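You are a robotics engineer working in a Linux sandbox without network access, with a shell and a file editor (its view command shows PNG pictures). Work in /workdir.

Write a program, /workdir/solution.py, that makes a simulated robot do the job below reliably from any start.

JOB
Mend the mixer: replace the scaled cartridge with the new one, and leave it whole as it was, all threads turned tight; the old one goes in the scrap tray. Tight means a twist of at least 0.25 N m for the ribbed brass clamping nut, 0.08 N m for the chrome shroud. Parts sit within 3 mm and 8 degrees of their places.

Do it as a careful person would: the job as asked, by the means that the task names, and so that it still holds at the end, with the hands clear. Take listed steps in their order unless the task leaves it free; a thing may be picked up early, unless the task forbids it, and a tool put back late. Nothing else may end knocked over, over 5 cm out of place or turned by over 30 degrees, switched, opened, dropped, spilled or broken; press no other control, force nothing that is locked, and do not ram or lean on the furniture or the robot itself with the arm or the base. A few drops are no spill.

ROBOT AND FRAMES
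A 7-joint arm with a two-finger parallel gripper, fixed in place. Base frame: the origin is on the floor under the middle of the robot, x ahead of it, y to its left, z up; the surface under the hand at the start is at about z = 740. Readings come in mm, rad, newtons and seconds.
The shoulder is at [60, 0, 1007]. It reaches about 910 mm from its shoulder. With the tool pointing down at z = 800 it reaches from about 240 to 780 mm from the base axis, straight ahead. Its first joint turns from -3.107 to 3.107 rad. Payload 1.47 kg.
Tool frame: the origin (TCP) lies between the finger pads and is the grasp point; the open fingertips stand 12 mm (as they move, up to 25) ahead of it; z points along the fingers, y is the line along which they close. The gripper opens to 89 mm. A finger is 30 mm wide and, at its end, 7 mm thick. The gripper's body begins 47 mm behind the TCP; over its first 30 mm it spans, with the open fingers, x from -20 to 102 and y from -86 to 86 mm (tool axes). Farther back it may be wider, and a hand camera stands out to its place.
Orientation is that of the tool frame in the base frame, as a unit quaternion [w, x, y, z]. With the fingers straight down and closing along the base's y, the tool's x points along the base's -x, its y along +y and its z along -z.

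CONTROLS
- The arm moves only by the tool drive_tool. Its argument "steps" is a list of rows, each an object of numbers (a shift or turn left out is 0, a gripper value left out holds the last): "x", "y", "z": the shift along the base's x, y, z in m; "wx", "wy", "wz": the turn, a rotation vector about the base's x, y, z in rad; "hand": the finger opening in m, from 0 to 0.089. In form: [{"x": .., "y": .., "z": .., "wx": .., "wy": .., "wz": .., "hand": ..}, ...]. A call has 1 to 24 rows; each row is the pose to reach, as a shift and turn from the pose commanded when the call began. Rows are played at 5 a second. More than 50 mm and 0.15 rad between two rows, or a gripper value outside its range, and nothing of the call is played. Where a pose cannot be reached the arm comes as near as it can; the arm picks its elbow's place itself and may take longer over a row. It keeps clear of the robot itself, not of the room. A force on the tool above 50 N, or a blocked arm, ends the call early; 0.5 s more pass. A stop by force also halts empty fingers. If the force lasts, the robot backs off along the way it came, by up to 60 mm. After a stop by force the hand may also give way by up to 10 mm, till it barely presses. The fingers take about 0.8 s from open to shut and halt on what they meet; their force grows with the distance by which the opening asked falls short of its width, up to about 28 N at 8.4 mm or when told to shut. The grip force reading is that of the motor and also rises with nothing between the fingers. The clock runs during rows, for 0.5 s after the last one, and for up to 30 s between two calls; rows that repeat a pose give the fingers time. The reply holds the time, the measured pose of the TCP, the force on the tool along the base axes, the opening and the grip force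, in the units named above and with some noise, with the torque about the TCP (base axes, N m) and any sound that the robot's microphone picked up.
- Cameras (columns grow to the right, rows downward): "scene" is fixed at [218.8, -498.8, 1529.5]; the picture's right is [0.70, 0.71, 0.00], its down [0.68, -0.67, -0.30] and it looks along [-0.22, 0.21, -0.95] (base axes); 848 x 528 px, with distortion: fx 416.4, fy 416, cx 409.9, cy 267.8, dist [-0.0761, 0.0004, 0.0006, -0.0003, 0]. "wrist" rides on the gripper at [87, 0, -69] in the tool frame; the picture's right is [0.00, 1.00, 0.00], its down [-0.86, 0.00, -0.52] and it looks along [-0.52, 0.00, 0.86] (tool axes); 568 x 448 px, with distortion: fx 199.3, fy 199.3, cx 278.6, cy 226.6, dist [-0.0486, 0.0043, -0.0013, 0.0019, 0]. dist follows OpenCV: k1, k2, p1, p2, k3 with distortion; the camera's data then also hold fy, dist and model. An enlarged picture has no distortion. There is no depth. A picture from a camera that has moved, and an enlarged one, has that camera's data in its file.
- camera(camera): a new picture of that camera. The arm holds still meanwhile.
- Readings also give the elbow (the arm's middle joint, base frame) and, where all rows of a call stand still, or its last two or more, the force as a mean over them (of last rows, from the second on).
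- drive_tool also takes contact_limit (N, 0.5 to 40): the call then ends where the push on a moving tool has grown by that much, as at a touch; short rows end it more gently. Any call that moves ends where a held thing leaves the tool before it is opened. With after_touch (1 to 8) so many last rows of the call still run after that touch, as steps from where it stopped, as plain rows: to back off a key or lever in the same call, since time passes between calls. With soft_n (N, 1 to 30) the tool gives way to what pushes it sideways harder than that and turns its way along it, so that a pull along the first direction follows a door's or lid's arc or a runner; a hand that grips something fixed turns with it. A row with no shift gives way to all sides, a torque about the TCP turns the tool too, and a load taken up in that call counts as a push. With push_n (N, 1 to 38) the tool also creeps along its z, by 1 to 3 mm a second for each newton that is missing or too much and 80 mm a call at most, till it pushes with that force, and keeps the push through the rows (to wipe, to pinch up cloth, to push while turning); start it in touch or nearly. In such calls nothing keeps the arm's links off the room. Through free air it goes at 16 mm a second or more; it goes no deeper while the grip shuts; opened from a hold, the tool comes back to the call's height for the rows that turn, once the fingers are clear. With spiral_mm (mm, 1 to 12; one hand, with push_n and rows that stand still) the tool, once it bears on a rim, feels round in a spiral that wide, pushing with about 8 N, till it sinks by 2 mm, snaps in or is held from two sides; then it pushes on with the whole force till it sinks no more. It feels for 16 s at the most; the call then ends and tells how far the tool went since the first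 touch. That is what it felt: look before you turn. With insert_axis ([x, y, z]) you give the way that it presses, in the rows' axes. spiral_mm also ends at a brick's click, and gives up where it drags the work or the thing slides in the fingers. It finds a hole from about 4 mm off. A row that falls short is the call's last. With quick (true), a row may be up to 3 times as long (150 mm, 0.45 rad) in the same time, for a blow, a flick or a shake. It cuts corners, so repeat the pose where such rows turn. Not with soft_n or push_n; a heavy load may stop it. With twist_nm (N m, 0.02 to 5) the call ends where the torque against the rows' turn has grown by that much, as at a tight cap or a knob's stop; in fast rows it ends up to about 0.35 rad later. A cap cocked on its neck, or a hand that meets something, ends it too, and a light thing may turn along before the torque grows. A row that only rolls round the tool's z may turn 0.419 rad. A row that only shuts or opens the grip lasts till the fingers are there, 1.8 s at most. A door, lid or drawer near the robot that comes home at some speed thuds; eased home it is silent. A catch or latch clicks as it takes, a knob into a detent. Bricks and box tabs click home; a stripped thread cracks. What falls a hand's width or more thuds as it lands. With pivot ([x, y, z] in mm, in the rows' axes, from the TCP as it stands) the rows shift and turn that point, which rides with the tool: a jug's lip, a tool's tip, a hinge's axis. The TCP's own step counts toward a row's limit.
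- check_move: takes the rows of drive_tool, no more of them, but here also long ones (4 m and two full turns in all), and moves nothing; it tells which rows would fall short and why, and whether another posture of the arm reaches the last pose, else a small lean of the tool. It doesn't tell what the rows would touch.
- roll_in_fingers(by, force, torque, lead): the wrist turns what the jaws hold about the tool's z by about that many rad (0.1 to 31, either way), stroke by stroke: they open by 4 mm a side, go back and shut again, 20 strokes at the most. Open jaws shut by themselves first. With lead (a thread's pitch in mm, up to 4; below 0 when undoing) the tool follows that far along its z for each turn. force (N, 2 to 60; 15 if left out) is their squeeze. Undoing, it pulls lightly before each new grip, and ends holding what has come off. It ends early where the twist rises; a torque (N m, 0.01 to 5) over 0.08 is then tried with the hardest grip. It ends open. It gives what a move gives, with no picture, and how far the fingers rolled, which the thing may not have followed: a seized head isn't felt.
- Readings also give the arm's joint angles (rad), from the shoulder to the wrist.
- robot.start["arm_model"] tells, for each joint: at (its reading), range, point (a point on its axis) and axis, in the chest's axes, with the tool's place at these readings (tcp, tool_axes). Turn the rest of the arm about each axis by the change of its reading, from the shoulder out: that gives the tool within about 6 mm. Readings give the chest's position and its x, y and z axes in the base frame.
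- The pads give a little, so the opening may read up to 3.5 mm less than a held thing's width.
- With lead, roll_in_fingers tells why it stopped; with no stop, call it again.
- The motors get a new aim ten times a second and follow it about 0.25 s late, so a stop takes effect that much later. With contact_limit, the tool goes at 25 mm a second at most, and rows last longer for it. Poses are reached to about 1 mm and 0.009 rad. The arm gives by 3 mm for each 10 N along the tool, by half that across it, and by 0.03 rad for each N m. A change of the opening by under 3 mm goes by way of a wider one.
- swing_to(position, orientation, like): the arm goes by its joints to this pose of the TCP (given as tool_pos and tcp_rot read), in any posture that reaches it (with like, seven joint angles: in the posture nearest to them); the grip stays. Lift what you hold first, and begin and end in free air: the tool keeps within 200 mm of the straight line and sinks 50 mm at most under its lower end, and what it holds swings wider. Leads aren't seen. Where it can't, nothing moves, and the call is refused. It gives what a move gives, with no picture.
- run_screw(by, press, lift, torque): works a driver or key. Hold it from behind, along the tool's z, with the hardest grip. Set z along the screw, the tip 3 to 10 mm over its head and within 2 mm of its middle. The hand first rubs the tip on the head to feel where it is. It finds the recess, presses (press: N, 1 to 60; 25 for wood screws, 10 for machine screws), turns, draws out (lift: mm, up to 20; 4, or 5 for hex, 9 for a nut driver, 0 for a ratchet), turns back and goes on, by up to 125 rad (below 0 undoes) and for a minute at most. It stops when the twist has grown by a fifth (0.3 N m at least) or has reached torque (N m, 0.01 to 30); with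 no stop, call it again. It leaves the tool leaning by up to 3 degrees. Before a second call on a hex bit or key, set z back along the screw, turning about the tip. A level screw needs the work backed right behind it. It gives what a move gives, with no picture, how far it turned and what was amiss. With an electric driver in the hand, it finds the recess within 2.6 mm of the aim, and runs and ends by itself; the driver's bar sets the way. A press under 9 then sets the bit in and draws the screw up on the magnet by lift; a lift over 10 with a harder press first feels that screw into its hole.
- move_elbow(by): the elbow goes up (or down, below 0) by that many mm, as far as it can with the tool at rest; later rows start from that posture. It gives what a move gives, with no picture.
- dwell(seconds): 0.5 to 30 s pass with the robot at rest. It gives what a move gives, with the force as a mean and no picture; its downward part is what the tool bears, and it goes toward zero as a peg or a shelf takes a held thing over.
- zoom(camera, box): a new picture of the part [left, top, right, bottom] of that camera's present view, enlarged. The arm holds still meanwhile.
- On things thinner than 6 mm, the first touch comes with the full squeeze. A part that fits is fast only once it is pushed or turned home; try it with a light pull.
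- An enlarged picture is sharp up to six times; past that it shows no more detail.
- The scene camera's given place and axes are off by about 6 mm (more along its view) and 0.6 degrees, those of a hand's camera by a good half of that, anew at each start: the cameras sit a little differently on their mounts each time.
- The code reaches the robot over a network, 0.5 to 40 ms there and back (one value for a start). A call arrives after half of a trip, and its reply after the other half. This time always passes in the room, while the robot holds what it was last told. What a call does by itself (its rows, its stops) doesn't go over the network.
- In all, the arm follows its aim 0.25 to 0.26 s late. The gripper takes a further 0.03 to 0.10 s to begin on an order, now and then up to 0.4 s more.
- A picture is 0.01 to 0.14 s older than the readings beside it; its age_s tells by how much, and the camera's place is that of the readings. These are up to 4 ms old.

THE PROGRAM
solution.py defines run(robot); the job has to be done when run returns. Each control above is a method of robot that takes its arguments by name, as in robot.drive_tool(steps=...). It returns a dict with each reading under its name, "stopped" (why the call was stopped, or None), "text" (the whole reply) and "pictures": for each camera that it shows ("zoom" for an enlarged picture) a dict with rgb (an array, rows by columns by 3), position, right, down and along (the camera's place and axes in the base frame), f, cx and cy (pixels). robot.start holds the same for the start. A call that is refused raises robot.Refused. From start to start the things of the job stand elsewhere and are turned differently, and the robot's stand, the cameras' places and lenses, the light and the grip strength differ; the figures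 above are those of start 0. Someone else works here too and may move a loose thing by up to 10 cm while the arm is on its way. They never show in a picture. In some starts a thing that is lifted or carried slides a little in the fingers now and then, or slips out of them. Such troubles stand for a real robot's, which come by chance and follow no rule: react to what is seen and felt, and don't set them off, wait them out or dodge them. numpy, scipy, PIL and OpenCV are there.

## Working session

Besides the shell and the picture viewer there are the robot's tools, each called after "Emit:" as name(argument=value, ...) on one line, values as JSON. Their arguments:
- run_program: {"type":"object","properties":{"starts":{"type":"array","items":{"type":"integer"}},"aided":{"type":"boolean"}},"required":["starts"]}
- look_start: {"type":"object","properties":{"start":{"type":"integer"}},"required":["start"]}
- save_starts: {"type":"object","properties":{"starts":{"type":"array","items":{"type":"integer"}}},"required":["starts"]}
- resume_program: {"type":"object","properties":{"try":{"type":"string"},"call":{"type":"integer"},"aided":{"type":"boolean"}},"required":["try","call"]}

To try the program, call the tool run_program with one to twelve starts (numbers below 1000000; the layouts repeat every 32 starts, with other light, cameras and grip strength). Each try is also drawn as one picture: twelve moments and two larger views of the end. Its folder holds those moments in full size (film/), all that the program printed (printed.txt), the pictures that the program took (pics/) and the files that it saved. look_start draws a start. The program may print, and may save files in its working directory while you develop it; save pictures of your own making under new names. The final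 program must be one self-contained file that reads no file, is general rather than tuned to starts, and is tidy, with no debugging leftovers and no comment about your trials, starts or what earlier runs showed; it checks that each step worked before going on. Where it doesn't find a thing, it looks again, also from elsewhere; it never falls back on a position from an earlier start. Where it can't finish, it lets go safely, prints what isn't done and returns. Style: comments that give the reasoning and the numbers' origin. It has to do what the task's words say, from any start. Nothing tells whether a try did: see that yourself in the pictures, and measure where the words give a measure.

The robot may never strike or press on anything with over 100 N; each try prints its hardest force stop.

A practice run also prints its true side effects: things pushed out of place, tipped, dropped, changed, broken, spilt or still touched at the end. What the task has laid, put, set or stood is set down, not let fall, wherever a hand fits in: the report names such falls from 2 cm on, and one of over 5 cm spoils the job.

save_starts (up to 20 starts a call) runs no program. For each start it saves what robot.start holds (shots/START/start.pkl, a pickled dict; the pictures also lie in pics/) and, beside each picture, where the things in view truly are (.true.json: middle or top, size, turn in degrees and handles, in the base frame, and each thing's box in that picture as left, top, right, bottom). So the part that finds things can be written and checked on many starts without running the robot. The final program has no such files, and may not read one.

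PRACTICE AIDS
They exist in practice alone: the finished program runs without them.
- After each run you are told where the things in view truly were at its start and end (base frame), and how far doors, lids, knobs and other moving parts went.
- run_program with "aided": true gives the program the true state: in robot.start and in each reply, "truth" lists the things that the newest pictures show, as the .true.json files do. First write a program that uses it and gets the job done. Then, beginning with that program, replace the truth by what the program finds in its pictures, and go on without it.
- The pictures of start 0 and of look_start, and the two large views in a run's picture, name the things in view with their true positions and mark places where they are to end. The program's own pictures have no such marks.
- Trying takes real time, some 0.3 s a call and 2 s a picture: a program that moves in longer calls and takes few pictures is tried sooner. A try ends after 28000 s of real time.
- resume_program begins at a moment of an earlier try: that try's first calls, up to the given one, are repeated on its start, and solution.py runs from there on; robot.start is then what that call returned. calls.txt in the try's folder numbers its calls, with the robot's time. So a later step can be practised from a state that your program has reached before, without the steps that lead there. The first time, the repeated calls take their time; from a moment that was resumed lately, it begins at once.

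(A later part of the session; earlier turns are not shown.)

```bash
cd /workdir && cat src/a_base.py src/b_view.py src/c_shape.py
```

```text
import math

import cv2
import numpy as np
from scipy import ndimage, optimize
from scipy.spatial import cKDTree
from scipy.spatial.transform import Rotation

# Lengths are in mm, angles in rad, places in the base frame.
SHOULDER = np.array([60.0, 0.0])
TABLE = 740.0
UP = np.array([0.0, 0.0, 1.0])
STILL = np.zeros(3)


class Trouble(Exception):
    """A step did not work out."""


class Lost(Trouble):
    """A thing is nowhere to be seen, so there is no use in trying again."""


def wrap(angle, period=2 * math.pi):
    return (angle + period / 2) % period - period / 2


def unit(angle):
    return np.array([math.cos(angle), math.sin(angle)])


def bearing(vector):
    return math.atan2(vector[1], vector[0])


def at(xy, z):
    return np.array([xy[0], xy[1], z], float)


def length(vector):
    return float(np.linalg.norm(vector))


def turned(rotvec):
    return Rotation.from_rotvec(rotvec).as_matrix()


def rotvec_of(matrix):
    return Rotation.from_matrix(matrix).as_rotvec()


class Pose:
    """A frame: its origin and, as columns, its axes."""

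    def __init__(self, origin, axes=np.eye(3)):
        self.origin, self.axes = np.array(origin, float), axes

    @classmethod
    def upright(cls, xy, z, yaw=0.0):
        return cls(at(xy, z), turned(UP * yaw))

    def __matmul__(self, other):
        return Pose(self.place(other.origin), self.axes @ other.axes)

    def inverse(self):
        return Pose(-self.origin @ self.axes, self.axes.T)

    def place(self, points):
        return points @ self.axes.T + self.origin

    def local(self, points):
        return (points - self.origin) @ self.axes

    def moved(self, shift, turn=STILL):
        """Shifted, and turned about its own origin, along the outer axes."""
        return Pose(self.origin + shift, turned(turn) @ self.axes)

    def lifted(self, by):
        return self.moved(UP * by)

    @property
    def xy(self):
        return self.origin[:2]

    @property
    def z(self):
        return self.origin[2]

    @property
    def yaw(self):
        return bearing(self.axes[:, 0])

    @property
    def tilt(self):
        return math.acos(min(1.0, abs(self.axes[2, 2])))


# ---------------------------------------------------------------- pictures

def tips_ahead(opening):
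    """How far the fingertips stand ahead of the TCP (measured by touching the table)."""
    return float(np.interp(opening, [0, 10, 25, 35, 45, 55, 70, 89], [24.4, 25.3, 25.1, 24.8, 23.6, 22.1, 19, 12.6]))


def camera_frame(picture):
    """Axes: to the picture's right, down, and along the view."""
    return Pose(picture["position"], np.array([picture[k] for k in ("right", "down", "along")], float).T)


class Camera:
    """The lens of a picture at a given frame."""

    def __init__(self, picture, frame, mount):
        self.height, self.width = picture["rgb"].shape[:2]
        self.focal = np.array([picture["f"], picture.get("fy", picture["f"])])
        self.centre = np.array([picture["cx"], picture["cy"]])
        self.dist = np.array(picture.get("dist", np.zeros(5)), float)
        self.given = frame
        self.remount(mount)

    def remount(self, mount):
        """Corrects the given frame by three shifts and a rotation vector, in its own axes."""
        self.frame = self.given @ Pose(mount[:3], turned(mount[3:]))

    def project(self, points):
        """Pixels of points; far outside the picture for what the lens cannot show."""
        local = self.frame.local(points)
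        depth = np.maximum(local[..., 2], 1e-3)
        x, y = local[..., 0] / depth, local[..., 1] / depth
        r2 = x * x + y * y
        k1, k2, p1, p2 = self.dist[:4]
        gain = 1 + k1 * r2 + k2 * r2 * r2
        pixels = np.stack([x * gain + 2 * p1 * x * y + p2 * (r2 + 2 * x * x),
                           y * gain + p1 * (r2 + 2 * y * y) + 2 * p2 * x * y], -1)
        # The distortion polynomial is no use beyond about 62 degrees off the axis.
        return np.where((r2 < 3.5)[..., None], pixels * self.focal + self.centre, -1e4)

    def pixel_size(self, points):
        return self.frame.local(points)[..., 2] / self.focal[0]


class View(Camera):
    """A picture; for the hand camera with the tool's pose and opening when it was taken."""

    def __init__(self, picture, frame, mount=np.zeros(6), tool=None, opening=0.0):
        super().__init__(picture, frame, mount)
        self.tool, self.opening = tool, opening
        # In logarithms a step in colour has the same size in light and in shade.
        self.log = np.log(picture["rgb"].astype(np.float32) + 12)
        self._slopes = {}

    @staticmethod
    def sample(image, pixels):
        """Interpolated values of a three-channel image of this view."""
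        rows = pixels.reshape(-1, pixels.shape[-2], 2).astype(np.float32)
        values = cv2.remap(image, rows, None, cv2.INTER_LINEAR, borderMode=cv2.BORDER_REPLICATE) if rows.size else rows
        return values.reshape(*pixels.shape[:-1], 3)

    def slopes(self, blur):
        """Colour gradients along columns and rows, scaled so that an edge reads as its step."""
        if blur not in self._slopes:
            soft = cv2.GaussianBlur(self.log, (0, 0), blur) * np.float32(math.sqrt(2 * math.pi * (blur ** 2 + 1)))
            self._slopes[blur] = np.gradient(soft, axis=1), np.gradient(soft, axis=0)
        return self._slopes[blur]

    def shows(self, points):
        """Which points are in the picture and not behind the gripper."""
        pixels = self.project(points)
        seen = ((pixels >= 2) & (pixels <= [self.width - 3, self.height - 3])).all(-1)
        if self.tool is None:
            return seen
        eye = self.tool.local(self.frame.origin)
        rays = self.tool.local(points) - eye
        # The fingers fill the slab 16 to each side of the closing line and widen towards the palm.
        for x in (16, 0, -16):
            share = (x - eye[0]) / np.minimum(rays[..., 0], -1e-6)
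            beside = np.abs(eye[1] + share * rays[..., 1]) - self.opening / 2
            ahead = eye[2] + share * rays[..., 2]
            behind = tips_ahead(self.opening) + 1.5 - ahead
            finger = (behind > 0) & (beside > -0.5) & (beside < 14 + behind)
            seen &= ~((share < 1) & (finger | (ahead < -42)))
        return seen


class Map:
    """A view laid flat on a level plane, with its colours taken relative to the grey table top."""

    def __init__(self, view, middle, half, cell, z, grey=None):
        ticks = np.arange(-half, half + cell / 2, cell)
        self.cell = cell
        self.xy = np.stack(np.meshgrid(ticks, ticks), -1) + middle
        points = np.dstack([self.xy, np.full(self.xy.shape[:2], z)])
        self.seen = view.shows(points)
        log = view.sample(view.log, view.project(points))
        if grey is None:
            # The table covers most of every map, so the median is its colour.
            grey = np.median(log[self.seen], axis=0) if self.seen.any() else np.zeros(3)
        self.grey = grey
        self.colour = (log - grey) * self.seen[..., None]
        red, green, blue = np.moveaxis(self.colour, -1, 0)
        self.light = (red + green + blue) / 3
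        self.blueness = blue - red
        self.steel = (blue - red > 0.16) & (blue - red < 0.75) & (blue - green > 0.04) & (green - red > 0.04)
        self.blue = (blue - red > 0.8) & (blue - green > 0.3)
        self.red = (red - green > 0.4) & (green - blue < 0.25)
        self.brass = (green - blue > 0.3) & (red - green > 0.0)
        self.white = (self.light > 0.45) & (np.ptp(self.colour, axis=-1) < 0.25)
        self.bare = self.seen & (np.abs(self.light) < 0.45) & (np.ptp(self.colour, axis=-1) < 0.13)

    @property
    def uneven(self):
        """Chrome has the table's own colour, but sharp edges, which the table and soft shadows have not."""
        size = np.ones((3, 3), np.uint8)
        step = (cv2.dilate(self.colour, size) - cv2.erode(self.colour, size)).max(-1)
        return (cv2.erode(self.seen.astype(np.uint8), size) > 0) & (step > 0.3)

    def grown(self, mask, by):
        return ndimage.distance_transform_edt(~mask) * self.cell <= by if mask.any() else mask

    def blobs(self, mask, least):
        """The places of each patch of a mask that covers `least` mm^2 or more, largest first."""
        labels, count = ndimage.label(mask)
        sizes = np.bincount(labels.ravel(), minlength=count + 1)[1:] * self.cell ** 2
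        return [self.xy[labels == k + 1] for k in np.argsort(-sizes) if sizes[k] >= least]


def rectangles(flat, inside, outside, half, angles=np.arange(0, math.pi, math.pi / 36), rim_to=math.inf):
    """(score, pose), best first, of rectangles on a map that are filled with `inside` and have no
    `outside` on a rim round them. The rim counts only up to `rim_to` along their y axis."""
    n = int((length(half) + 25) / flat.cell)
    cells = np.stack(np.meshgrid(*[np.arange(-n, n + 1) * flat.cell] * 2), -1)

    def share(image, zone):
        return cv2.filter2D(image.astype(np.float32), -1, zone / np.float32(zone.sum()), borderType=cv2.BORDER_CONSTANT)

    scores = []
    for angle in angles:
        along, across = cells @ unit(angle), cells @ unit(angle + math.pi / 2)
        beyond = np.maximum(np.abs(along) - half[0], np.abs(across) - half[1])
        scores.append(share(inside, beyond < 0) - share(outside, (beyond > 0) & (beyond < 22) & (across < rim_to)))
    best, which = np.max(scores, axis=0), np.argmax(scores, axis=0)
    peaks = np.argwhere((best == ndimage.maximum_filter(best, n)) & (best > 0.12))
    return sorted(((float(best[i, j]), Pose.upright(flat.xy[i, j], TABLE, angles[which[i, j]])) for i, j in peaks),
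                  key=lambda found: -found[0])


def agreed(maps, masks):
    """For each cell, the share of the maps that see it in which it is marked."""
    return sum(mask & flat.seen for flat, mask in zip(maps, masks)) / np.maximum(sum(flat.seen for flat in maps), 1)


# The mixer's steel-blue plate is 150 x 90, centred on the axis, with a rivet of 8.5 near each corner.
PLATE = np.array([75.0, 45.0])
RIVETS = np.array([[63.0, 33.0], [63.0, -33.0], [-63.0, 33.0], [-63.0, -33.0]])
RIVET_Z = 746.5


def plates(flat):
    """Poses, best first, of steel-blue rectangles within reach that have bare table round them."""
    # The mixer hides a part of the plate and of the table, so what is neither counts for little.
    other = 1.5 * flat.steel + 0.6 * (flat.seen & ~flat.bare & ~flat.steel)
    return [pose for _, pose in rectangles(flat, flat.steel, other, PLATE) if 300 < length(pose.xy - SHOULDER) < 800]


def rivet_places(pose):
    """The rivets of a plate at pose (x, y, direction)."""
    xy = pose[:2] + RIVETS @ np.array([unit(pose[2]), unit(pose[2] + math.pi / 2)])
    return np.column_stack([xy, np.full(4, RIVET_Z)])


def find_rivet(view, guess, within):
    """The pixel of the grey disc on steel blue near a guessed place, or None."""
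    flat = Map(view, guess[:2], within + 9, 0.25, RIVET_Z, grey=np.zeros(3))
    radius = np.hypot(*np.meshgrid(*[np.arange(-32, 33) * flat.cell] * 2))
    disc, rim = np.clip(4.5 - radius, 0, 0.5), np.clip(1.9 - np.abs(radius - 6.1), 0, 0.5)
    disc, rim = (disc / disc.sum()).astype(np.float32), (rim / rim.sum()).astype(np.float32)
    blueness = flat.blueness.astype(np.float32)
    around = cv2.filter2D(blueness, -1, rim)
    spread = np.sqrt(np.maximum(cv2.filter2D(blueness ** 2, -1, rim) - around ** 2, 0))
    contrast = around - cv2.filter2D(blueness, -1, disc)
    # An uneven surround means the plate's edge or the chrome body, not a rivet.
    score = contrast - 2 * spread
    whole = cv2.filter2D(flat.seen.astype(np.float32), -1, rim) > 0.99
    score[~whole | (np.linalg.norm(flat.xy - guess[:2], axis=-1) > within)] = -1
    i, j = np.unravel_index(np.argmax(score), score.shape)
    if score[i, j] < 0.1:
        return None
    near = np.s_[i - 4:i + 5, j - 4:j + 5]
    weight = np.maximum(contrast[near] - 0.9 * contrast[near].max(), 0)
    return view.project(at(np.tensordot(weight, flat.xy[near], 2) / weight.sum(), RIVET_Z))


def fit_plate(sightings, pose):
    """The plate's pose and the hand camera's mount error from (view, rivet number, pixel).
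    Seen from several sides, an error of the mount turns with the hand while the plate stays."""
    def misses(p):
        rivets = rivet_places(p[:3])
        for view, _, _ in sightings:
            view.remount(p[3:])
        return np.array([(view.project(rivets[k]) - pixel) * view.pixel_size(rivets[k])
                         for view, k, pixel in sightings])

    def residuals(p):
        # Rivets are measured to about 0.1 mm; the mount is off by about 3 mm and 0.006 rad.
        return np.concatenate([misses(p).ravel() / 0.1, p[3:6] / 3, p[6:] / 0.006])

    fit = optimize.least_squares(residuals, np.concatenate([pose, np.zeros(6)]), loss="soft_l1", f_scale=2,
                                 x_scale=[1, 1, 0.01, 1, 1, 1, 0.005, 0.005, 0.005])
    return fit.x[:3], fit.x[3:], np.linalg.norm(misses(fit.x), axis=1)


# ---------------------------------------------------------------- fitting shapes to edges

class Shape:
    """A body of revolution, given by the (radius, height) corners of its cross-section, with
    boxes (two opposite corners each) and open chains of straight edges. Its origin is its foot."""

    SPACING = 1.5
    GRAIN = 0.25

    def __init__(self, section, boxes=(), chains=()):
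        self.section = np.array(section, float)
        self.boxes = np.array(boxes, float).reshape(-1, 2, 3)
        self.radius, self.height = self.section.max(0)
        pieces = [self.circle(r, z) for r, z in self.section if r > 0]
        for box in self.boxes:
            corners = box[np.indices((2, 2, 2)).reshape(3, -1).T, np.arange(3)]
            pieces += [self.line(a, b) for a in corners for b in corners if np.sum(b > a) == 1 and np.all(b >= a)]
        for chain in chains:
            pieces += [self.line(a, b) for a, b in zip(np.array(chain, float), np.array(chain[1:], float))]
        self.fixed = np.vstack(pieces)
        self.middle = UP * self.fixed[:, 2].max() / 2
        self.size = np.linalg.norm(self.fixed[:, :3] - self.middle, axis=1).max()
        # A loose cloud over its surface serves to keep other things off it.
        walls = [self.circle(*(a + share * (b - a))) for a, b in zip(self.section, self.section[1:])
                 if b[1] - a[1] > 12 for share in np.arange(10, b[1] - a[1], 10) / (b[1] - a[1])]
        self.cloud = np.vstack([self.fixed[::4]] + [wall[::6] for wall in walls])[:, :3]
        # The solid is shaved by a grain so that it does not hide its own edges.
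        solid = np.zeros((int(self.height / self.GRAIN) + 8, int(self.radius / self.GRAIN) + 8), np.uint8)
        cv2.fillPoly(solid, [np.round(self.section / self.GRAIN + [0, 3]).astype(np.int32)], 1)
        self.solid = cv2.erode(solid, np.ones((3, 3), np.uint8))

    def circle(self, radius, z):
        angles = np.linspace(0, 2 * math.pi, int(2 * math.pi * radius / self.SPACING), endpoint=False)
        c, s = np.cos(angles), np.sin(angles)
        return np.column_stack([radius * c, radius * s, z + 0 * c, -s, c, 0 * c])

    def line(self, a, b):
        count = max(1, int(length(b - a) / self.SPACING))
        along = (np.arange(count)[:, None] + 0.5) / count
        return np.hstack([a + along * (b - a), np.tile((b - a) / length(b - a), (count, 1))])

    def holds(self, points):
        row = np.clip(np.round(points[..., 2] / self.GRAIN + 3), 0, self.solid.shape[0] - 1).astype(int)
        column = np.minimum(np.hypot(points[..., 0], points[..., 1]) / self.GRAIN, self.solid.shape[1] - 1).astype(int)
        inside = self.solid[row, column] > 0
        for low, high in self.boxes:
            inside |= ((points > low + 0.4) & (points < high - 0.4)).all(-1)
        return inside

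    def edges(self, view, pose, others=()):
        """Points and directions, in the shape's frame, of the edges that a view shows of it.
        `others` are (shape, pose) of things that may stand in front."""
        eye = pose.local(view.frame.origin)
        pieces = [self.fixed]
        for (r, z), (next_r, next_z) in zip(self.section, self.section[1:]):
            # Rising stretches of the section are outer walls: their outline depends on the viewpoint.
            if next_z - z > 3 and 0 < r < length(eye[:2]):
                for side in (1, -1):
                    out = unit(bearing(eye) + side * math.acos(r / length(eye[:2])))
                    pieces.append(self.line(at(r * out, z), at(next_r * out, next_z)))
        points, directions = np.hsplit(np.vstack(pieces), 2)
        rays = (eye - points) / np.linalg.norm(eye - points, axis=1, keepdims=True)
        way = points + np.concatenate([np.arange(1, 10, 0.7), np.arange(10, 80, 1.4)])[:, None, None] * rays
        hidden = self.holds(way)
        for shape, place in others:
            hidden |= shape.holds(place.local(pose.place(way)))
        seen = ~hidden.any(0) & view.shows(pose.place(points))
        return points[seen], directions[seen]


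def normals_of(view, pose, points, directions):
    along = view.project(pose.place(points + 0.1 * directions)) - view.project(pose.place(points))
    return along[:, ::-1] * [1, -1] / np.maximum(np.linalg.norm(along, axis=1, keepdims=True), 1e-9)


def edge_strength(view, pixels, normals, blur):
    """The step in colour across each normal, less the one along it, which is texture or grain."""
    du, dv = (view.sample(slope, pixels) for slope in view.slopes(blur))
    nu, nv = normals[..., :1], normals[..., 1:]
    return np.maximum(np.linalg.norm(du * nu + dv * nv, axis=-1) - np.linalg.norm(dv * nu - du * nv, axis=-1), 0)


def saturated(strength):
    """The table's own mottling stays under 0.05; from about 0.3 on an edge is beyond doubt."""
    return strength ** 2 / (strength ** 2 + 0.12 ** 2)


def blur_for(view, pose, reach):
    """Pixels of blur that spread an edge over `reach` mm, in steps of half an octave."""
    pixels = max(1.0, reach / max(view.pixel_size(pose.origin), 1e-3))
    return 2 ** (round(2 * math.log2(min(pixels, 16))) / 2)


def support(shape, views, pose, shifts=STILL[None], reach=0.2, others=(), most=400):
    """For each shift of the pose, the share of the shape's edges that the views confirm."""
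    total, count = np.zeros(len(shifts)), 0
    for view in views:
        points, directions = shape.edges(view, pose, others)
        thin = slice(None, None, len(points) // most + 1)
        normals = normals_of(view, pose, points[thin], directions[thin])
        pixels = view.project(pose.place(points[thin]) + shifts[:, None])
        total += saturated(edge_strength(view, pixels, normals, blur_for(view, pose, reach))).sum(1)
        count += len(normals)
    return total / max(count, 30)


def grid(reach, step):
    """Shifts that fill a box of these half sizes."""
    ticks = [np.arange(-(r // step), r // step + 1) * step for r in reach]
    return np.stack(np.meshgrid(*ticks), -1).reshape(-1, 3).astype(float)


def search(shape, views, poses, shifts, step, others=()):
    """The best supported of the poses under all the shifts."""
    scores = np.array([support(shape, views, pose, shifts, step / 2, others, most=160) for pose in poses])
    which, shift = np.unravel_index(np.argmax(scores), scores.shape)
    return poses[which].moved(shifts[shift])


def match_edges(shape, view, pose, reach, others=()):
    """A sighting: for each edge point the strongest edge in the picture within `reach` mm across it."""
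    points, directions = shape.edges(view, pose, others)
    normals = normals_of(view, pose, points, directions)
    pixels = view.project(pose.place(points))
    ticks = np.linspace(-1, 1, 21)
    span = max(reach / view.pixel_size(pose.origin), 2.0)
    strength = edge_strength(view, pixels + span * ticks[:, None, None] * normals, normals,
                             blur_for(view, pose, reach / 5))
    peak = (strength[1:-1] >= strength[:-2]) & (strength[1:-1] > strength[2:])
    best = 1 + np.argmax(peak * strength[1:-1] * np.exp(-2 * ticks[1:-1, None] ** 2), axis=0)
    before, top, after = (strength[best + k, np.arange(len(points))] for k in (-1, 0, 1))
    offset = span * (ticks[best] + 0.05 * np.clip((after - before) / np.maximum(2 * top - before - after, 1e-6), -1, 1))
    return view, points, pixels + offset[:, None] * normals, normals, np.sqrt(saturated(top)) * peak.any(0)


def misses(sightings, pose):
    """How far, in mm, each sighted point lies off its edge, times its weight."""
    return np.concatenate([((view.project(pose.place(points)) - pixels) * normals).sum(1)
                           * view.pixel_size(pose.place(points)) * weights
                           for view, points, pixels, normals, weights in sightings])


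def refine(shape, views, pose, slack, axes=np.eye(3), others=(), prior=None):
    """Pulls a pose onto the edges. `slack` says how far it may well lie from `prior`
    along and about `axes`; a freedom without slack is held."""
    prior = prior or pose
    slack = np.array(slack, float)
    free = slack > 0
    state = np.concatenate([(pose.origin - prior.origin) @ axes, rotvec_of(pose.axes @ prior.axes.T) @ axes])
    scaled = state[free] / slack[free]

    def posed(values):
        state[free] = values * slack[free]
        return prior.moved(axes @ state[:3], axes @ state[3:])

    for reach in (2.0, 1.2, 0.7, 0.5):
        sightings = [match_edges(shape, view, posed(scaled), reach, others) for view in views]

        def residuals(values):
            # Neighbouring points err alike, so each counts as if it were good to 0.5 mm only.
            off = misses(sightings, posed(values))
            return np.concatenate([2 * off / np.sqrt(1 + (4 * off / reach) ** 2), values])

        scaled = optimize.least_squares(residuals, scaled, method="lm", max_nfev=12 * len(scaled) + 12).x
    return posed(scaled)


def best_fit(shape, views, guesses, reach, slack, axes=np.eye(3), others=()):
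    """(support, pose) of the best of the guesses, each shifted by up to `reach` along `axes`."""
    step = max(1.0, max(reach) / 8)
    pose = search(shape, views, guesses, grid(reach, step) @ axes.T, step, others)
    if step > 1.5:
        pose = search(shape, views, [pose], grid(np.minimum(reach, step), 1) @ axes.T, 1, others)
    pose = refine(shape, views, pose, slack, axes, others)
    return support(shape, views, pose, others=others)[0], pose


def plainer(plain, free):
    """Of two fits the one with fewer freedoms, unless the other is clearly better:
    more freedoms always gain a few hundredths of support, and bring half a millimetre of noise."""
    return free if free[0] > plain[0] + 0.06 else plain
```

```bash
cd /workdir && cat src/d_arm.py src/e_parts.py
```

```text
# ---------------------------------------------------------------- the arm

def hand_at(xy, z, heading, pitch=0.0):
    """The tool with its fingers down and its camera side towards `heading`, then tipped
    about the closing line so that the camera side rises by `pitch`."""
    return Pose(at(xy, z), turned(UP * heading) @ np.diag([1.0, -1.0, -1.0]) @ turned([0, pitch, 0]))


def outward(xy):
    return bearing(xy - SHOULDER)


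def roll_of(tool):
    """The angle of the last joint, which ends at 3.05 to either side."""
    return wrap(outward(tool.xy) - tool.yaw)


def wrist_of(tool):
    """By the arm's model the wrist lies 247 behind the TCP and 76 off the tool's axis, towards the robot."""
    out, ahead = at(unit(outward(tool.xy)), 0), tool.axes[:, 2]
    aside = out - (out @ ahead) * ahead
    return tool.origin - 247 * ahead - 76 * aside / length(aside)


def stretch(tool):
    """Above 0 the pose is too far: the straight arm holds the wrist 644 from the shoulder, and 7 are kept in hand."""
    return length(wrist_of(tool) - at(SHOULDER, 1007)) - 637


def reachable(tool):
    return stretch(tool) <= 0 and length(tool.xy - SHOULDER) > 240 and abs(roll_of(tool)) < 2.85


def within_reach(tool):
    """The pose, drawn in or pushed out as far as the arm needs it."""
    out = at(unit(outward(tool.xy)), 0)
    tool = tool.moved(out * max(0.0, 270 - length(tool.xy - SHOULDER)))
    while stretch(tool) > 0 and length(tool.xy - SHOULDER) > 300:
        tool = tool.moved(-out * max(stretch(tool), 1.0))
    return tool


def way(start, goal, roll, step=45):
    """Poses a row apart from start to goal, on an arc round the shoulder that keeps away from the robot."""
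    radii = length(start.xy - SHOULDER), length(goal.xy - SHOULDER)
    swing = wrap(outward(goal.xy) - outward(start.xy))
    turn = wrap(goal.yaw - start.yaw)
    # The last joint ends short of half a turn to either side: go the long way round if need be.
    if abs(roll + swing - turn) > math.pi and abs(turn) > 0.1:
        turn -= math.copysign(2 * math.pi, turn)
    tip = rotvec_of(turned(-UP * turn) @ goal.axes @ start.axes.T)
    if abs(turn) + length(tip) < 0.005:
        # Any turn lands anew with an error of this size, a mere shift does better.
        turn, tip = 0.0, STILL

    def pose(t):
        xy = SHOULDER + np.interp(t, [0, 1], radii) * unit(outward(start.xy) + t * swing)
        return Pose(at(xy, start.z + t * (goal.z - start.z)), turned(UP * turn * t) @ turned(tip * t) @ start.axes)

    distance = math.hypot(radii[1] - radii[0], swing * max(radii), goal.z - start.z)
    # Eased at both ends, the middle rows are a quarter longer than the mean; a row may turn 0.15.
    count = max(1, math.ceil(1.25 * max(distance / step, (abs(turn) + length(tip)) / 0.14)))
    times = np.arange(count + 1) / count
    return [pose(t) for t in times - np.sin(2 * math.pi * times) / (8 * math.pi)]


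class Arm:
    """The robot's calls in mm and poses, with the newest readings."""

    # The arm creeps on after a move; after two more rows its readings and pictures agree.
    LINGER = 2

    def __init__(self, robot):
        self.robot = robot
        self.mount = np.zeros(6)
        self.read(robot.start)
        self.lens = robot.start["pictures"]["wrist"]
        self.eye = self.tool.inverse() @ camera_frame(self.lens)

    def read(self, reply):
        w, x, y, z = reply["tcp_rot"]
        self.tool = Pose(reply["tool_pos"], Rotation.from_quat([x, y, z, w]).as_matrix())
        self.force = np.array(reply.get("mean force", reply["ft_force"]), float)
        self.twist = reply["ft_torque"][2]
        self.opening = reply["opening"]
        self.roll = reply["joint angles"][6]
        self.stopped = reply["stopped"] or ""

    def play(self, rows, opening=None, **options):
        """Rows of (shift, turn), both counted from where the call begins."""
        steps = [dict(zip(("x", "y", "z", "wx", "wy", "wz"), map(float, (*(shift / 1000), *turn))))
                 for shift, turn in rows]
        if opening is not None:
            for step in steps:
                step["hand"] = float(np.clip(opening, 0, 89)) / 1000
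        try:
            self.read(self.robot.drive_tool(steps=steps, **options))
        except self.robot.Refused as refusal:
            raise Trouble(f"a move was refused: {refusal}")
        if "held thing" in self.stopped:
            raise Trouble("the part slipped out of the fingers")

    def rest(self, rows=2, opening=None, **options):
        """Rows that stand still: they give the fingers time and the force as a mean."""
        self.play([(STILL, STILL)] * rows, opening, **options)

    def shift(self, by, step=40, **options):
        count = max(1, math.ceil(length(by) / step))
        self.play([(by * min(k / count, 1), STILL) for k in range(1, count + 1 + self.LINGER)], **options)

    def feel(self, by, newtons, step=5):
        """Goes at 25 mm/s or less; true if it touched something on the way."""
        calls = math.ceil(length(by) / (22 * step))
        for _ in range(calls):
            self.shift(by / calls, step, contact_limit=newtons)
            if self.stopped:
                return True
        return False

    def move(self, goal, opening=None, step=45):
        path = way(self.tool, goal, self.roll, step)
        path += path[-1:] * self.LINGER
        for k in range(0, len(path) - 1, 24):
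            base = path[k]
            self.play([(p.origin - base.origin, rotvec_of(p.axes @ base.axes.T)) for p in path[k + 1:k + 25]], opening)
            if self.stopped:
                raise Trouble(f"the arm was stopped: {self.stopped}")

    def settle(self, goal):
        """To a near pose within 0.3 mm and 0.006 rad, as far as a few corrections get it."""
        for _ in range(3):
            if length(rotvec_of(goal.axes @ self.tool.axes.T)) > 0.006:
                self.move(goal)
        for _ in range(4):
            if length(goal.origin - self.tool.origin) > 0.3:
                self.shift(goal.origin - self.tool.origin)
        if length(goal.origin - self.tool.origin) > 3:
            raise Trouble("the arm does not reach the place")

    def view(self, picture):
        # A picture gives its axes more finely than the readings do, but its place has an
        # error of its own that does not turn with the hand: that is taken from the tool.
        axes = camera_frame(picture).axes
        frame = Pose(self.tool.origin + axes @ self.eye.axes.T @ self.eye.origin, axes)
        return View(picture, frame, self.mount, self.tool, self.opening)

    def look(self):
        return self.view(self.robot.camera(camera="wrist")["pictures"]["wrist"])

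    def zoom(self, points):
        """An enlarged picture that holds the points; six times is the most that is sharp."""
        camera = Camera(self.lens, self.tool @ self.eye, self.mount)
        size = np.array([camera.width, camera.height])
        pixels = camera.project(points)
        pixels = np.clip(pixels[pixels[:, 0] > -1e3], 0, size)
        if not len(pixels):
            return self.look()
        half = size / 2 * np.clip(np.max(np.ptp(pixels, axis=0) / size), 1 / 6, 0.99)
        middle = np.clip((pixels.min(0) + pixels.max(0)) / 2, half, size - half)
        box = [int(v) for v in (*(middle - half), *(middle + half))]
        return self.view(self.robot.zoom(camera="wrist", box=box)["pictures"]["zoom"])


# ---------------------------------------------------------------- the things on the table

def mirrored(half):
    return half + [(x, -y, z) for x, y, z in half[::-1]]


# The shapes are measured from enlarged pictures of the parts. The mixer's frame has its origin on
# the table under the axis and x along the spout; lever and cartridge have x along handle and lug.
BODY = Shape([(0, 0), (27, 0), (27, 80), (0, 80)],
             chains=[mirrored([(28, 14, 69), (131, 16.2, 70.5), (137, 13.8, 70.5), (139.5, 8.2, 70.5)]),
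                     mirrored([(-75, 0.1, 5), (-75, 45, 5), (75, 45, 5)])])
NECK = Shape([(18.3, 0), (19.75, 0), (19.75, 21.2), (18.3, 21.2)],
             chains=[[(19.2, y, 11), (19.2, y, 21.2), (17.7, y, 21.2), (17.7, y, 11)] for y in (-4.2, 4.2)])
CARTRIDGE = Shape([(0, 0), (17.5, 0), (17.5, 33.7), (11.9, 33.7), (11.8, 53.6), (0, 54)],
                  boxes=[[(-4.5, -4.5, 54), (4.5, 4.5, 70.5)], [(17, -3.75, 11), (20.4, 3.75, 22)]])
WASHER = Shape([(12.65, 0.3), (17, 0), (17.25, 5.4), (12.55, 5)])
NUT = Shape([(21, 0), (23.6, 0), (23.35, 32.8), (12.75, 33.1), (12.85, 29.3), (21, 29)])
RING = Shape([(12.6, 0.3), (17, 0), (16.95, 7), (12.7, 6.8)])
SHROUD = Shape([(24, 0), (26.2, 0), (25.75, 50.3), (21.1, 54.1), (12.9, 54.2), (12.9, 51.5), (24, 49)])
LEVER = Shape([(0, 0), (21.8, 0), (20.4, 24.9), (0, 25)],
              chains=[mirrored([(18, 12.2, 24.7), (72.8, 9, 28.6), (77, 7.2, 29.1), (78.8, 3, 29.3)])])

STEM_TOP = 891.0
TRAY = np.array([65.0, 50.0])
TRAY_FLOOR, TRAY_RIM = 744.0, 775.0
# The leaflet's stand covers 420 x 193 and rises to 265 at 60 degrees from its front edge, at -y.
BOARD = np.array([210.0, 96.5])


class Part:
    """A loose part. Its foot is at `seat` when it is in place and at `entry` just above its first
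    close fit. Standing, it is held `width` wide with the fingertips `bite` above its foot; lying,
    with the fingers' middle at `waist`. `key` is the direction of its x axis from the spout's,
    where that matters, and `twist` what its thread is to be tightened to."""

    def __init__(self, name, shape, seat, entry, width, bite, waist=None, key=None, twist=0.0, colour=None):
        self.name, self.shape, self.seat, self.entry = name, shape, seat, entry
        self.width, self.bite, self.waist = width, bite, waist
        self.key, self.twist, self.colour = key, twist, colour
        self.pose = None
        self.tightened = False

    @property
    def middle(self):
        return self.pose.place(self.shape.middle)

    @property
    def upright(self):
        return self.pose.axes[2, 2] > 0.7

    @property
    def lying(self):
        return abs(self.pose.axes[2, 2]) <= 0.7

    def rests(self, xy):
        """For each way it can come to rest on the table with its middle over xy, poses all round."""
        # (attitude, number of directions to try)
        ways = [(STILL, 1 if self.key is None else 60)]
        if self.shape is LEVER:
            # On its edge, the lever rolls by 9 degrees till the handle's tip lies on the table.
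            on_edge = [rotvec_of(turned([0, 0.16, 0]) @ turned([side * math.pi / 2, 0, 0])) for side in (1, -1)]
            ways += [(attitude, 60) for attitude in ([math.pi, 0, 0], *on_edge)]
        elif self.waist is not None:
            ways.append(([0, -math.pi / 2, 0], 36))
            if self.shape is not CARTRIDGE:
                ways.append(([math.pi, 0, 0], 1))
        yaw = self.pose.yaw if self.pose else 0.0
        for attitude, count in ways:
            tipped = Pose(STILL, turned(attitude))
            tipped = tipped.moved(-at(tipped.place(self.shape.middle), tipped.place(self.shape.cloud)[:, 2].min()))
            yield [Pose.upright(xy, TABLE, yaw + 2 * math.pi * k / count) @ tipped for k in range(count)]


def hand_boxes(opening):
    """(low corner, high corner) in the tool frame: the fingers' tips and roots, the body, the arm behind it."""
    tip, inner = tips_ahead(opening), opening / 2
    boxes = [[(-20, -86, -77), (102, 86, -47)], [(-50, -60, -250), (102, 60, -77)]]
    for front, thick in ((tip, 9), (tip - 15, 16), (tip - 32, 40)):
        boxes += [[(-15, inner, -47), (15, inner + thick, front)], [(-15, -inner - thick, -47), (15, -inner, front)]]
    return np.array(boxes, float)


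class Bench:
    """What is known of the things on the table, and of the one in the hand."""

    def __init__(self):
        self.lever = Part("lever", LEVER, 875, 895, 43.4, 2, waist=2, key=0.0)
        # The job asks for 0.08 and 0.25 N m. The shroud meets a hard stop at 0.16, so 0.25 means
        # that it is home; the nut gains 0.035 a degree, and the pads slip on it from about 0.5.
        self.shroud = Part("shroud", SHROUD, 820.5, 866, 53.5, 18, waist=31, twist=0.25)
        self.nut = Part("clamping nut", NUT, 830, 848, 46.8, 8, waist=21, twist=0.42, colour="brass")
        self.ring = Part("stop ring", RING, 863, 877, 33.2, 0.7, colour="red")
        self.washer = Part("slip washer", WASHER, 854, 877, 33.6, 0.7, colour="white")
        self.old = Part("scaled cartridge", CARTRIDGE, 820, 845, 24, 35.5, waist=40, key=math.pi / 2)
        self.new = Part("new cartridge", CARTRIDGE, 820, 845, 24, 35.5, waist=40, key=math.pi / 2, colour="blue")
        self.cover = [self.lever, self.shroud, self.ring, self.nut, self.washer]
        self.parts = self.cover + [self.old, self.new]
        self.mixer = self.tray = self.board = None
        # The part in the hand, its pose in the tool frame, and the opening that holds it.
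        self.held, self.grip, self.held_width = None, None, 0.0

    def seat(self, part):
        return Pose.upright(self.mixer.xy, part.seat, self.mixer.yaw + (part.key or 0.0))

    def on_mixer(self, part):
        return part.pose is not None and length(part.middle[:2] - self.mixer.xy) < 15 and part.middle[2] > 815

    def in_tray(self, part):
        return bool(np.all(np.abs(self.tray.local(part.middle)[:2]) < TRAY - 12)) and part.middle[2] < TRAY_RIM + 15

    def things(self, but=None):
        """(shape, pose) of the mixer and of the parts that are neither `but` nor in the hand."""
        if self.mixer is None:
            return []
        parts = [p for p in self.parts if p.pose is not None and p is not but and p is not self.held]
        return [(BODY, self.mixer), (NECK, self.seat(self.new))] + [(p.shape, p.pose) for p in parts]

    def obstacles(self, but=None):
        """Points all over the things on the table."""
        clouds = [np.zeros((1, 3))] + [pose.place(shape.cloud) for shape, pose in self.things(but)]
        if self.tray is not None:
            rim = grid([*TRAY, 0], 5)
            clouds.append(self.tray.place(rim[np.any(np.abs(rim[:, :2]) == TRAY, axis=1)] + UP * (TRAY_RIM - TABLE)))
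        if self.board is not None:
            # Only its lower front is seen well, so it is taken 15 larger all round.
            block = grid([*(BOARD + 15), 135], 15) + UP * 135
            slope = (block[:, 1] + BOARD[1] + 15) * math.tan(math.pi / 3) - block[:, 2]
            shell = (slope >= 0) & ((slope < 30) | (np.abs(block[:, 0]) > BOARD[0]))
            clouds.append(self.board.place(block[shell]))
        return np.vstack(clouds)

    def lowest(self, tool, opening):
        """The height of the lowest corner of the fingers or of what they hold."""
        tips = grid([1, 1, 0], 1) * [15, opening / 2 + 7, 0] + UP * tips_ahead(opening)
        points = tips if self.held is None else np.vstack([tips, self.grip.place(self.held.shape.cloud)])
        return tool.place(points)[:, 2].min()


def hand_gap(tool, opening, obstacles):
    """The least distance from hand and wrist to the obstacles; 100 stands for any more than that."""
    near = tool.local(obstacles[np.linalg.norm(obstacles - tool.origin, axis=1) < 420])
    boxes = hand_boxes(opening)
    outside = np.maximum(np.maximum(boxes[:, 0] - near[:, None], near[:, None] - boxes[:, 1]), 0)
    wrist = np.linalg.norm(near - tool.local(wrist_of(tool)), axis=1) - 60
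    return min(np.linalg.norm(outside, axis=-1).min(initial=100), wrist.min(initial=100))
```

```bash
cd /workdir && cat src/f_find.py
```

```text
# ---------------------------------------------------------------- getting about and finding things

# No loose thing stands taller than the cartridge, 812, so above this height only known ones are in the way.
FREE = 828.0


def ball(middle, radius):
    return middle + radius * np.vstack([np.eye(3), -np.eye(3), grid([1, 1, 1], 1) / math.sqrt(3)])


class Pilot:
    """Takes the hand through free air."""

    def __init__(self, arm, bench):
        self.arm, self.bench = arm, bench

    def gaps(self, tools, opening):
        """The room that the hand, with what it holds, has at each pose."""
        bench = self.bench
        obstacles = bench.obstacles()
        gaps = np.array([hand_gap(tool, opening, obstacles) for tool in tools])
        if bench.held:
            points = np.array([(tool @ bench.grip).place(bench.held.shape.cloud) for tool in tools])
            gaps = np.minimum(gaps, cKDTree(obstacles).query(points, distance_upper_bound=100)[0].min(1))
        return gaps

    def raised(self, tool, level, opening):
        """The pose, lifted so far that nothing of the hand or its load is lower than `level`."""
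        return tool.lifted(max(0.0, level - self.bench.lowest(tool, opening)))

    def go(self, goal, opening=None):
        """Straight to the goal if that way is clear, else over the mixer (909) or the leaflet (1005)."""
        start = self.arm.tool
        wide = max(self.arm.opening, opening or 0)
        enough = min(16, *(self.gaps([start, goal], wide) - 1))
        routes = []
        for level in (0, 930, 1030):
            corners = [within_reach(self.raised(end, level, wide)) for end in (start, goal)
                       if self.bench.lowest(end, wide) < level - 3] + [goal]
            tools = [tool for a, b in zip([start] + corners, corners) for tool in way(a, b, roll_of(a), step=25)]
            routes.append((min(self.gaps(tools, wide).min(), enough), corners))
            if routes[-1][0] >= enough:
                break
        for corner in max(routes, key=lambda route: route[0])[1]:
            self.arm.move(corner, opening)

    def lookout(self, xy, z, heading):
        """A pose for the camera, as near to the one wished for as reach and room allow."""
        opening = self.arm.opening if self.bench.held else 89
        tools = [within_reach(hand_at(xy, height, heading)) for height in np.arange(z, 1070, 30)]
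        return tools[int(np.argmax(np.minimum(self.gaps(tools, opening), 18)))]

    def round_about(self, xy, z, turns):
        """Stops over a place with the camera turned so far from outward, in the order of least turning."""
        for turn in sorted(turns, reverse=bool(self.arm.roll < 0)):
            self.go(self.lookout(xy, z, outward(xy) + turn), None if self.bench.held else 89)
            yield


class Finder:
    """Finds the things in the hand camera's pictures and notes them on the bench."""

    def __init__(self, pilot):
        self.pilot, self.arm, self.bench = pilot, pilot.arm, pilot.bench

    def survey(self):
        """Finds the mixer, the leaflet, the tray and the new cartridge before anything is touched."""
        arm, bench = self.arm, self.bench
        for guess in self.plate_guesses():
            views = self.measure_mixer(guess)
            if views:
                break
        else:
            raise Trouble("the mixer was not found")
        for part in bench.cover + [bench.old]:
            part.pose = bench.seat(part)
        self.note_board(views)
        if not self.note_tray(views, bench.mixer.xy, 450):
            self.find_tray()
        places = self.candidates(bench.new, views, bench.mixer.xy, coloured_only=True)
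        if places:
            bench.new.pose = Pose.upright(places[0], TABLE)
        else:
            self.find(bench.new)

    def plate_guesses(self):
        """Places where the plate seems to be: in the first pictures, then in new ones from all round."""
        def guesses(view):
            under = view.frame.origin[:2] + 150 * view.frame.axes[:2, 2]
            grey = Map(view, under, 220, 6, TABLE).grey
            return plates(Map(view, SHOULDER, 850, 5, RIVET_Z, grey))[:2]

        arm, pictures = self.arm, self.arm.robot.start["pictures"]
        yield from guesses(arm.view(pictures["wrist"]))
        yield from guesses(View(pictures["scene"], camera_frame(pictures["scene"])))
        for angle in (0, 0.7, 1.4, -0.7, -1.4, -2.1, 2.1):
            arm.move(hand_at(SHOULDER + 520 * unit(angle), 1060, angle))
            yield from guesses(arm.look())

    def measure_mixer(self, guess):
        """Measures the mixer's pose and the camera's mount from the rivets, seen from five sides.
        Gives the wide pictures taken on the way, or nothing if there is no mixer at the guess."""
        arm = self.arm
        out = outward(guess.xy)
        # The fingertips pass over the leaflet; the camera stands over the mixer and sees all four rivets.
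        arm.move(within_reach(hand_at(guess.xy - 70 * unit(out), 1040, out)), 89)
        wide = [arm.look()]
        found = plates(Map(wide[0], guess.xy, 200, 2.5, RIVET_Z))
        if not found:
            return None
        plate = np.array([*found[0].xy, found[0].yaw])
        area = found[0].place(grid([1, 1, 0], 1) * [*(PLATE + 15), 0])
        close = [arm.zoom(area)]

        def sightings(within):
            return [(view, k, pixel) for view in close for k, rivet in enumerate(rivet_places(plate))
                    if (pixel := find_rivet(view, rivet, within)) is not None]

        if len(first := sightings(14)) < 2:
            return None
        plate = fit_plate(first, plate)[0]
        # The hand also shifts between the views, or a turn of the mount would pass for a turn of the mixer.
        for turn, aside, z in ((-3, -0.8, 965), (-1, 0.8, 935), (1, -0.8, 935), (3, 0.8, 965)):
            arm.move(hand_at(plate[:2] - 55 * unit(out + aside), z, out + turn * math.pi / 4))
            wide.append(arm.look())
            close.append(arm.zoom(area))
        for within in (12, 3):
            seen = sightings(within)
            if len(seen) < 6:
                return None
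            plate, mount, off = fit_plate(seen, plate)
            for view in wide + close:
                view.remount(mount)
        if np.median(off) > 0.5:
            return None
        arm.mount = mount
        # The plate looks the same from both ends; the spout and the lever's handle do not.
        self.bench.mixer = max((Pose.upright(plate[:2], TABLE, plate[2] + turn) for turn in (0, math.pi)),
                               key=lambda pose: support(BODY, wide, pose, reach=1)
                               + support(LEVER, wide, pose.lifted(self.bench.lever.seat - TABLE), reach=1))
        return wide

    def note_board(self, views):
        """The white stand faces the robot, about parallel to the plate. Behind and beside it
        its height makes the map white too, so only the rim along its front counts."""
        mixer = self.bench.mixer
        maps = [Map(view, mixer.xy, 650, 6, TABLE, Map(view, mixer.xy, 200, 6, TABLE).grey) for view in views]
        white = agreed(maps, [flat.white for flat in maps])
        white[np.linalg.norm(maps[0].xy - mixer.xy, axis=-1) > 480] = 0
        facing = mixer.yaw + (math.pi if mixer.local(at(SHOULDER, 0))[1] > 0 else 0)
        found = rectangles(maps[0], white, white, BOARD, facing + np.radians(np.arange(-30, 31, 3)), 30 - BOARD[1])
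        self.bench.board = found[0][1] if found else None

    def note_tray(self, views, middle, half):
        maps = [Map(view, middle, half, 3, TRAY_RIM - 5, Map(view, middle, 300, 6, TABLE).grey) for view in views]
        red = agreed(maps, [flat.red for flat in maps])
        found = rectangles(maps[0], red, red, TRAY)
        if found and found[0][0] > 0.55:
            self.bench.tray = found[0][1]
            return True
        return False

    def stations(self):
        """Places round the mixer from which all of the table within reach is seen, nearest to the robot first."""
        xy = self.bench.mixer.xy
        return [xy - 260 * unit(outward(xy) + turn) for turn in (0, 1.2, -1.2, 2.3, -2.3)]

    def find_tray(self):
        """Looks for the tray where it was, with the camera right over it, and then all round."""
        last = [] if self.bench.tray is None else [self.bench.tray.xy]
        for xy in last + self.stations():
            for turns in ([0], [-1.8, 1.8]):
                stops = self.pilot.round_about(xy - 70 * unit(outward(xy)), 960, turns)
                if self.note_tray([self.arm.look() for _ in stops], xy, 350):
                    return
        raise Trouble("the scrap tray was not found")

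    def candidates(self, part, views, middle, coloured_only=False):
        """Places where wide views agree that something lies: first those of the part's colour."""
        bench = self.bench
        maps = [Map(view, middle, 400, 3, TABLE + 12, Map(view, middle, 250, 6, TABLE).grey) for view in views]
        flat = maps[0]
        cells = np.dstack([flat.xy, np.full(flat.seen.shape, TABLE)])

        def covered(pose, half):
            return np.zeros_like(flat.seen) if pose is None else (np.abs(pose.local(cells)[..., :2]) < half).all(-1)

        def places(masks, hidden):
            # Seen from different sides, the top of a thing falls on different cells.
            mask = (agreed(maps, [flat.grown(mask, 10) for mask in masks]) > 0.7) & ~hidden
            middles = [blob.mean(0) for blob in flat.blobs(mask, 250) if np.ptp(blob, axis=0).max() < 150]
            return sorted(middles, key=lambda xy: length(xy - middle))

        beyond = covered(bench.board, BOARD + [15, 5]) | (np.linalg.norm(flat.xy - SHOULDER, axis=-1) > 880)
        tray = covered(bench.tray, TRAY + 14)
        found = []
        if part.colour:
            found += places([getattr(m, part.colour) for m in maps], beyond | (tray & (part.colour == "red")))
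        if not coloured_only:
            known = beyond | tray | covered(bench.mixer, PLATE + 14)
            for shape, pose in bench.things(but=part)[2:]:
                if pose.z < TABLE + 60:
                    known |= cKDTree(pose.place(shape.cloud)[:, :2]).query(flat.xy)[0] < 20
            found += places([m.uneven for m in maps], known)
        return found

    def close_views(self, part, middle, radius):
        """Enlarged pictures from above; only three sides are sure to show the cartridge's lug."""
        turns = (-2.0, 0.0, 2.0) if part.shape is CARTRIDGE else (-0.9, 0.9)
        top = max(middle[2] + part.shape.height / 2, STEM_TOP if middle[2] > 815 else 0)
        return [self.arm.zoom(ball(middle, radius))
                for _ in self.pilot.round_about(middle[:2], max(top + 38, 860), turns)]

    def look_on_table(self, part, xy):
        """Looks closely for the part, in any attitude, within 24 mm of a place."""
        shape = part.shape
        views = self.close_views(part, at(xy, TABLE + min(shape.middle[2], 25)), shape.size + 22)
        others = [thing for thing in self.bench.things(but=part) if length(thing[1].xy - xy) < 130]
        fits = []
        for poses in part.rests(xy):
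            turn = 0.1 * (len(poses) > 1)
            fit = best_fit(shape, views, poses, [24, 24, 0], [3, 3, 0, 0, 0, turn], others=others)
            # It may also rest on the plate or in the tray, 5 mm higher, or on their edge.
            fits.append(plainer(fit, best_fit(shape, views, [fit[1].lifted(3)], [4, 4, 3],
                                              [3, 3, 3, 0.1, 0.1, turn], others=others)))
        score, pose = max(fits, key=lambda fit: fit[0])
        if shape is CARTRIDGE:
            # The square stem fits at each quarter turn, the lug only at one.
            count = 4 if pose.axes[2, 2] > 0.7 else 12
            poses = [pose @ Pose.upright([0, 0], 0, 2 * math.pi * k / count) for k in range(count)]
            pose = max(poses, key=lambda pose: support(shape, views, pose, reach=0.5, others=others, most=2000))
            score, pose = best_fit(shape, views, [pose], [0, 0, 0], [1, 1, 0, 0, 0, 0.1], pose.axes, others)
        return self.note(part, score, pose)

    def look_on_mixer(self, part):
        """Looks closely for the part in its place, or caught anywhere above it."""
        shape, seat = part.shape, self.bench.seat(part)
        rise = (part.entry - part.seat) / 2 + 2
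        views = self.close_views(part, seat.place(shape.middle) + UP * 8, shape.size + 14)
        others = [thing for thing in self.bench.things(but=part) if length(thing[1].xy - seat.xy) < 15]
        turn = 0.1 * (part.key is not None)
        # The lever sags by 3 degrees on its stem.
        tilt = 0.05 * (shape is LEVER)
        fit = best_fit(shape, views, [seat], [1, 1, 3], [1, 1, 2, 0, tilt, turn], seat.axes, others)
        caught = best_fit(shape, views, [seat.lifted(rise)], [6, 6, rise], [3, 3, 3, 0.1, 0.1, turn], others=others)
        return self.note(part, *plainer(fit, caught))

    def note(self, part, score, pose):
        """A part that is there has half of its edges confirmed or more, mere clutter under a third."""
        if score > 0.38:
            part.pose = pose
        return score > 0.38

    def find(self, part):
        """Looks for the part where it was last, then round that place, then all over the table."""
        bench = self.bench
        last = part.middle if part.pose else at(bench.mixer.xy, TABLE)
        over_mixer = length(last[:2] - bench.mixer.xy) < 60 and last[2] > 815
        if bench.on_mixer(part) and part.pose.z < STEM_TOP and self.look_on_mixer(part):
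            return
        if part.pose and last[2] < 815 and self.look_on_table(part, last[:2]):
            return
        tried = []
        for count, station in enumerate([last[:2]] + self.stations()):
            views = [self.arm.look() for _ in self.pilot.round_about(station, 980, (-2.0, 0.0, 2.0))]
            for xy in self.candidates(part, views, station)[:4]:
                if all(length(xy - other) > 20 for other in tried):
                    tried.append(xy)
                    if self.look_on_table(part, xy):
                        return
            if count == 0 and over_mixer and self.look_on_mixer(part):
                return
        if bench.tray is None or not self.look_on_table(part, bench.tray.xy):
            part.pose = None
            raise Lost(f"the {part.name} was not found")

    def look_in_hand(self):
        """Measures how the part lies in the fingers now, for it may have slid."""
        bench, tool = self.bench, self.arm.tool
        shape, pose = bench.held.shape, tool @ bench.grip
        views = [self.arm.zoom(ball(pose.place(shape.middle), min(shape.size, 40) + 8))]
        turn = 0.1 * (bench.held.key is not None and bench.grip.tilt < 0.7)
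        # The pads centre it between them and its weight draws it along them; all else is rare.
        plain = best_fit(shape, views, [pose], [0, 1, 8], [0, 1, 3, 0, 0, turn], tool.axes)
        pads = tool @ Pose(UP * 15)
        swung = [pads @ Pose(STILL, turned([0, pitch, 0])) @ pads.inverse() @ pose for pitch in np.arange(-4, 5) * 0.12]
        score, pose = plainer(plain, best_fit(shape, views, swung, [6, 0, 8], [3, 1, 3, 0.02, 0.1, turn], tool.axes))
        if score < 0.3:
            raise Trouble(f"the {bench.held.name} is not seen in the fingers")
        bench.grip = tool.inverse() @ pose
```

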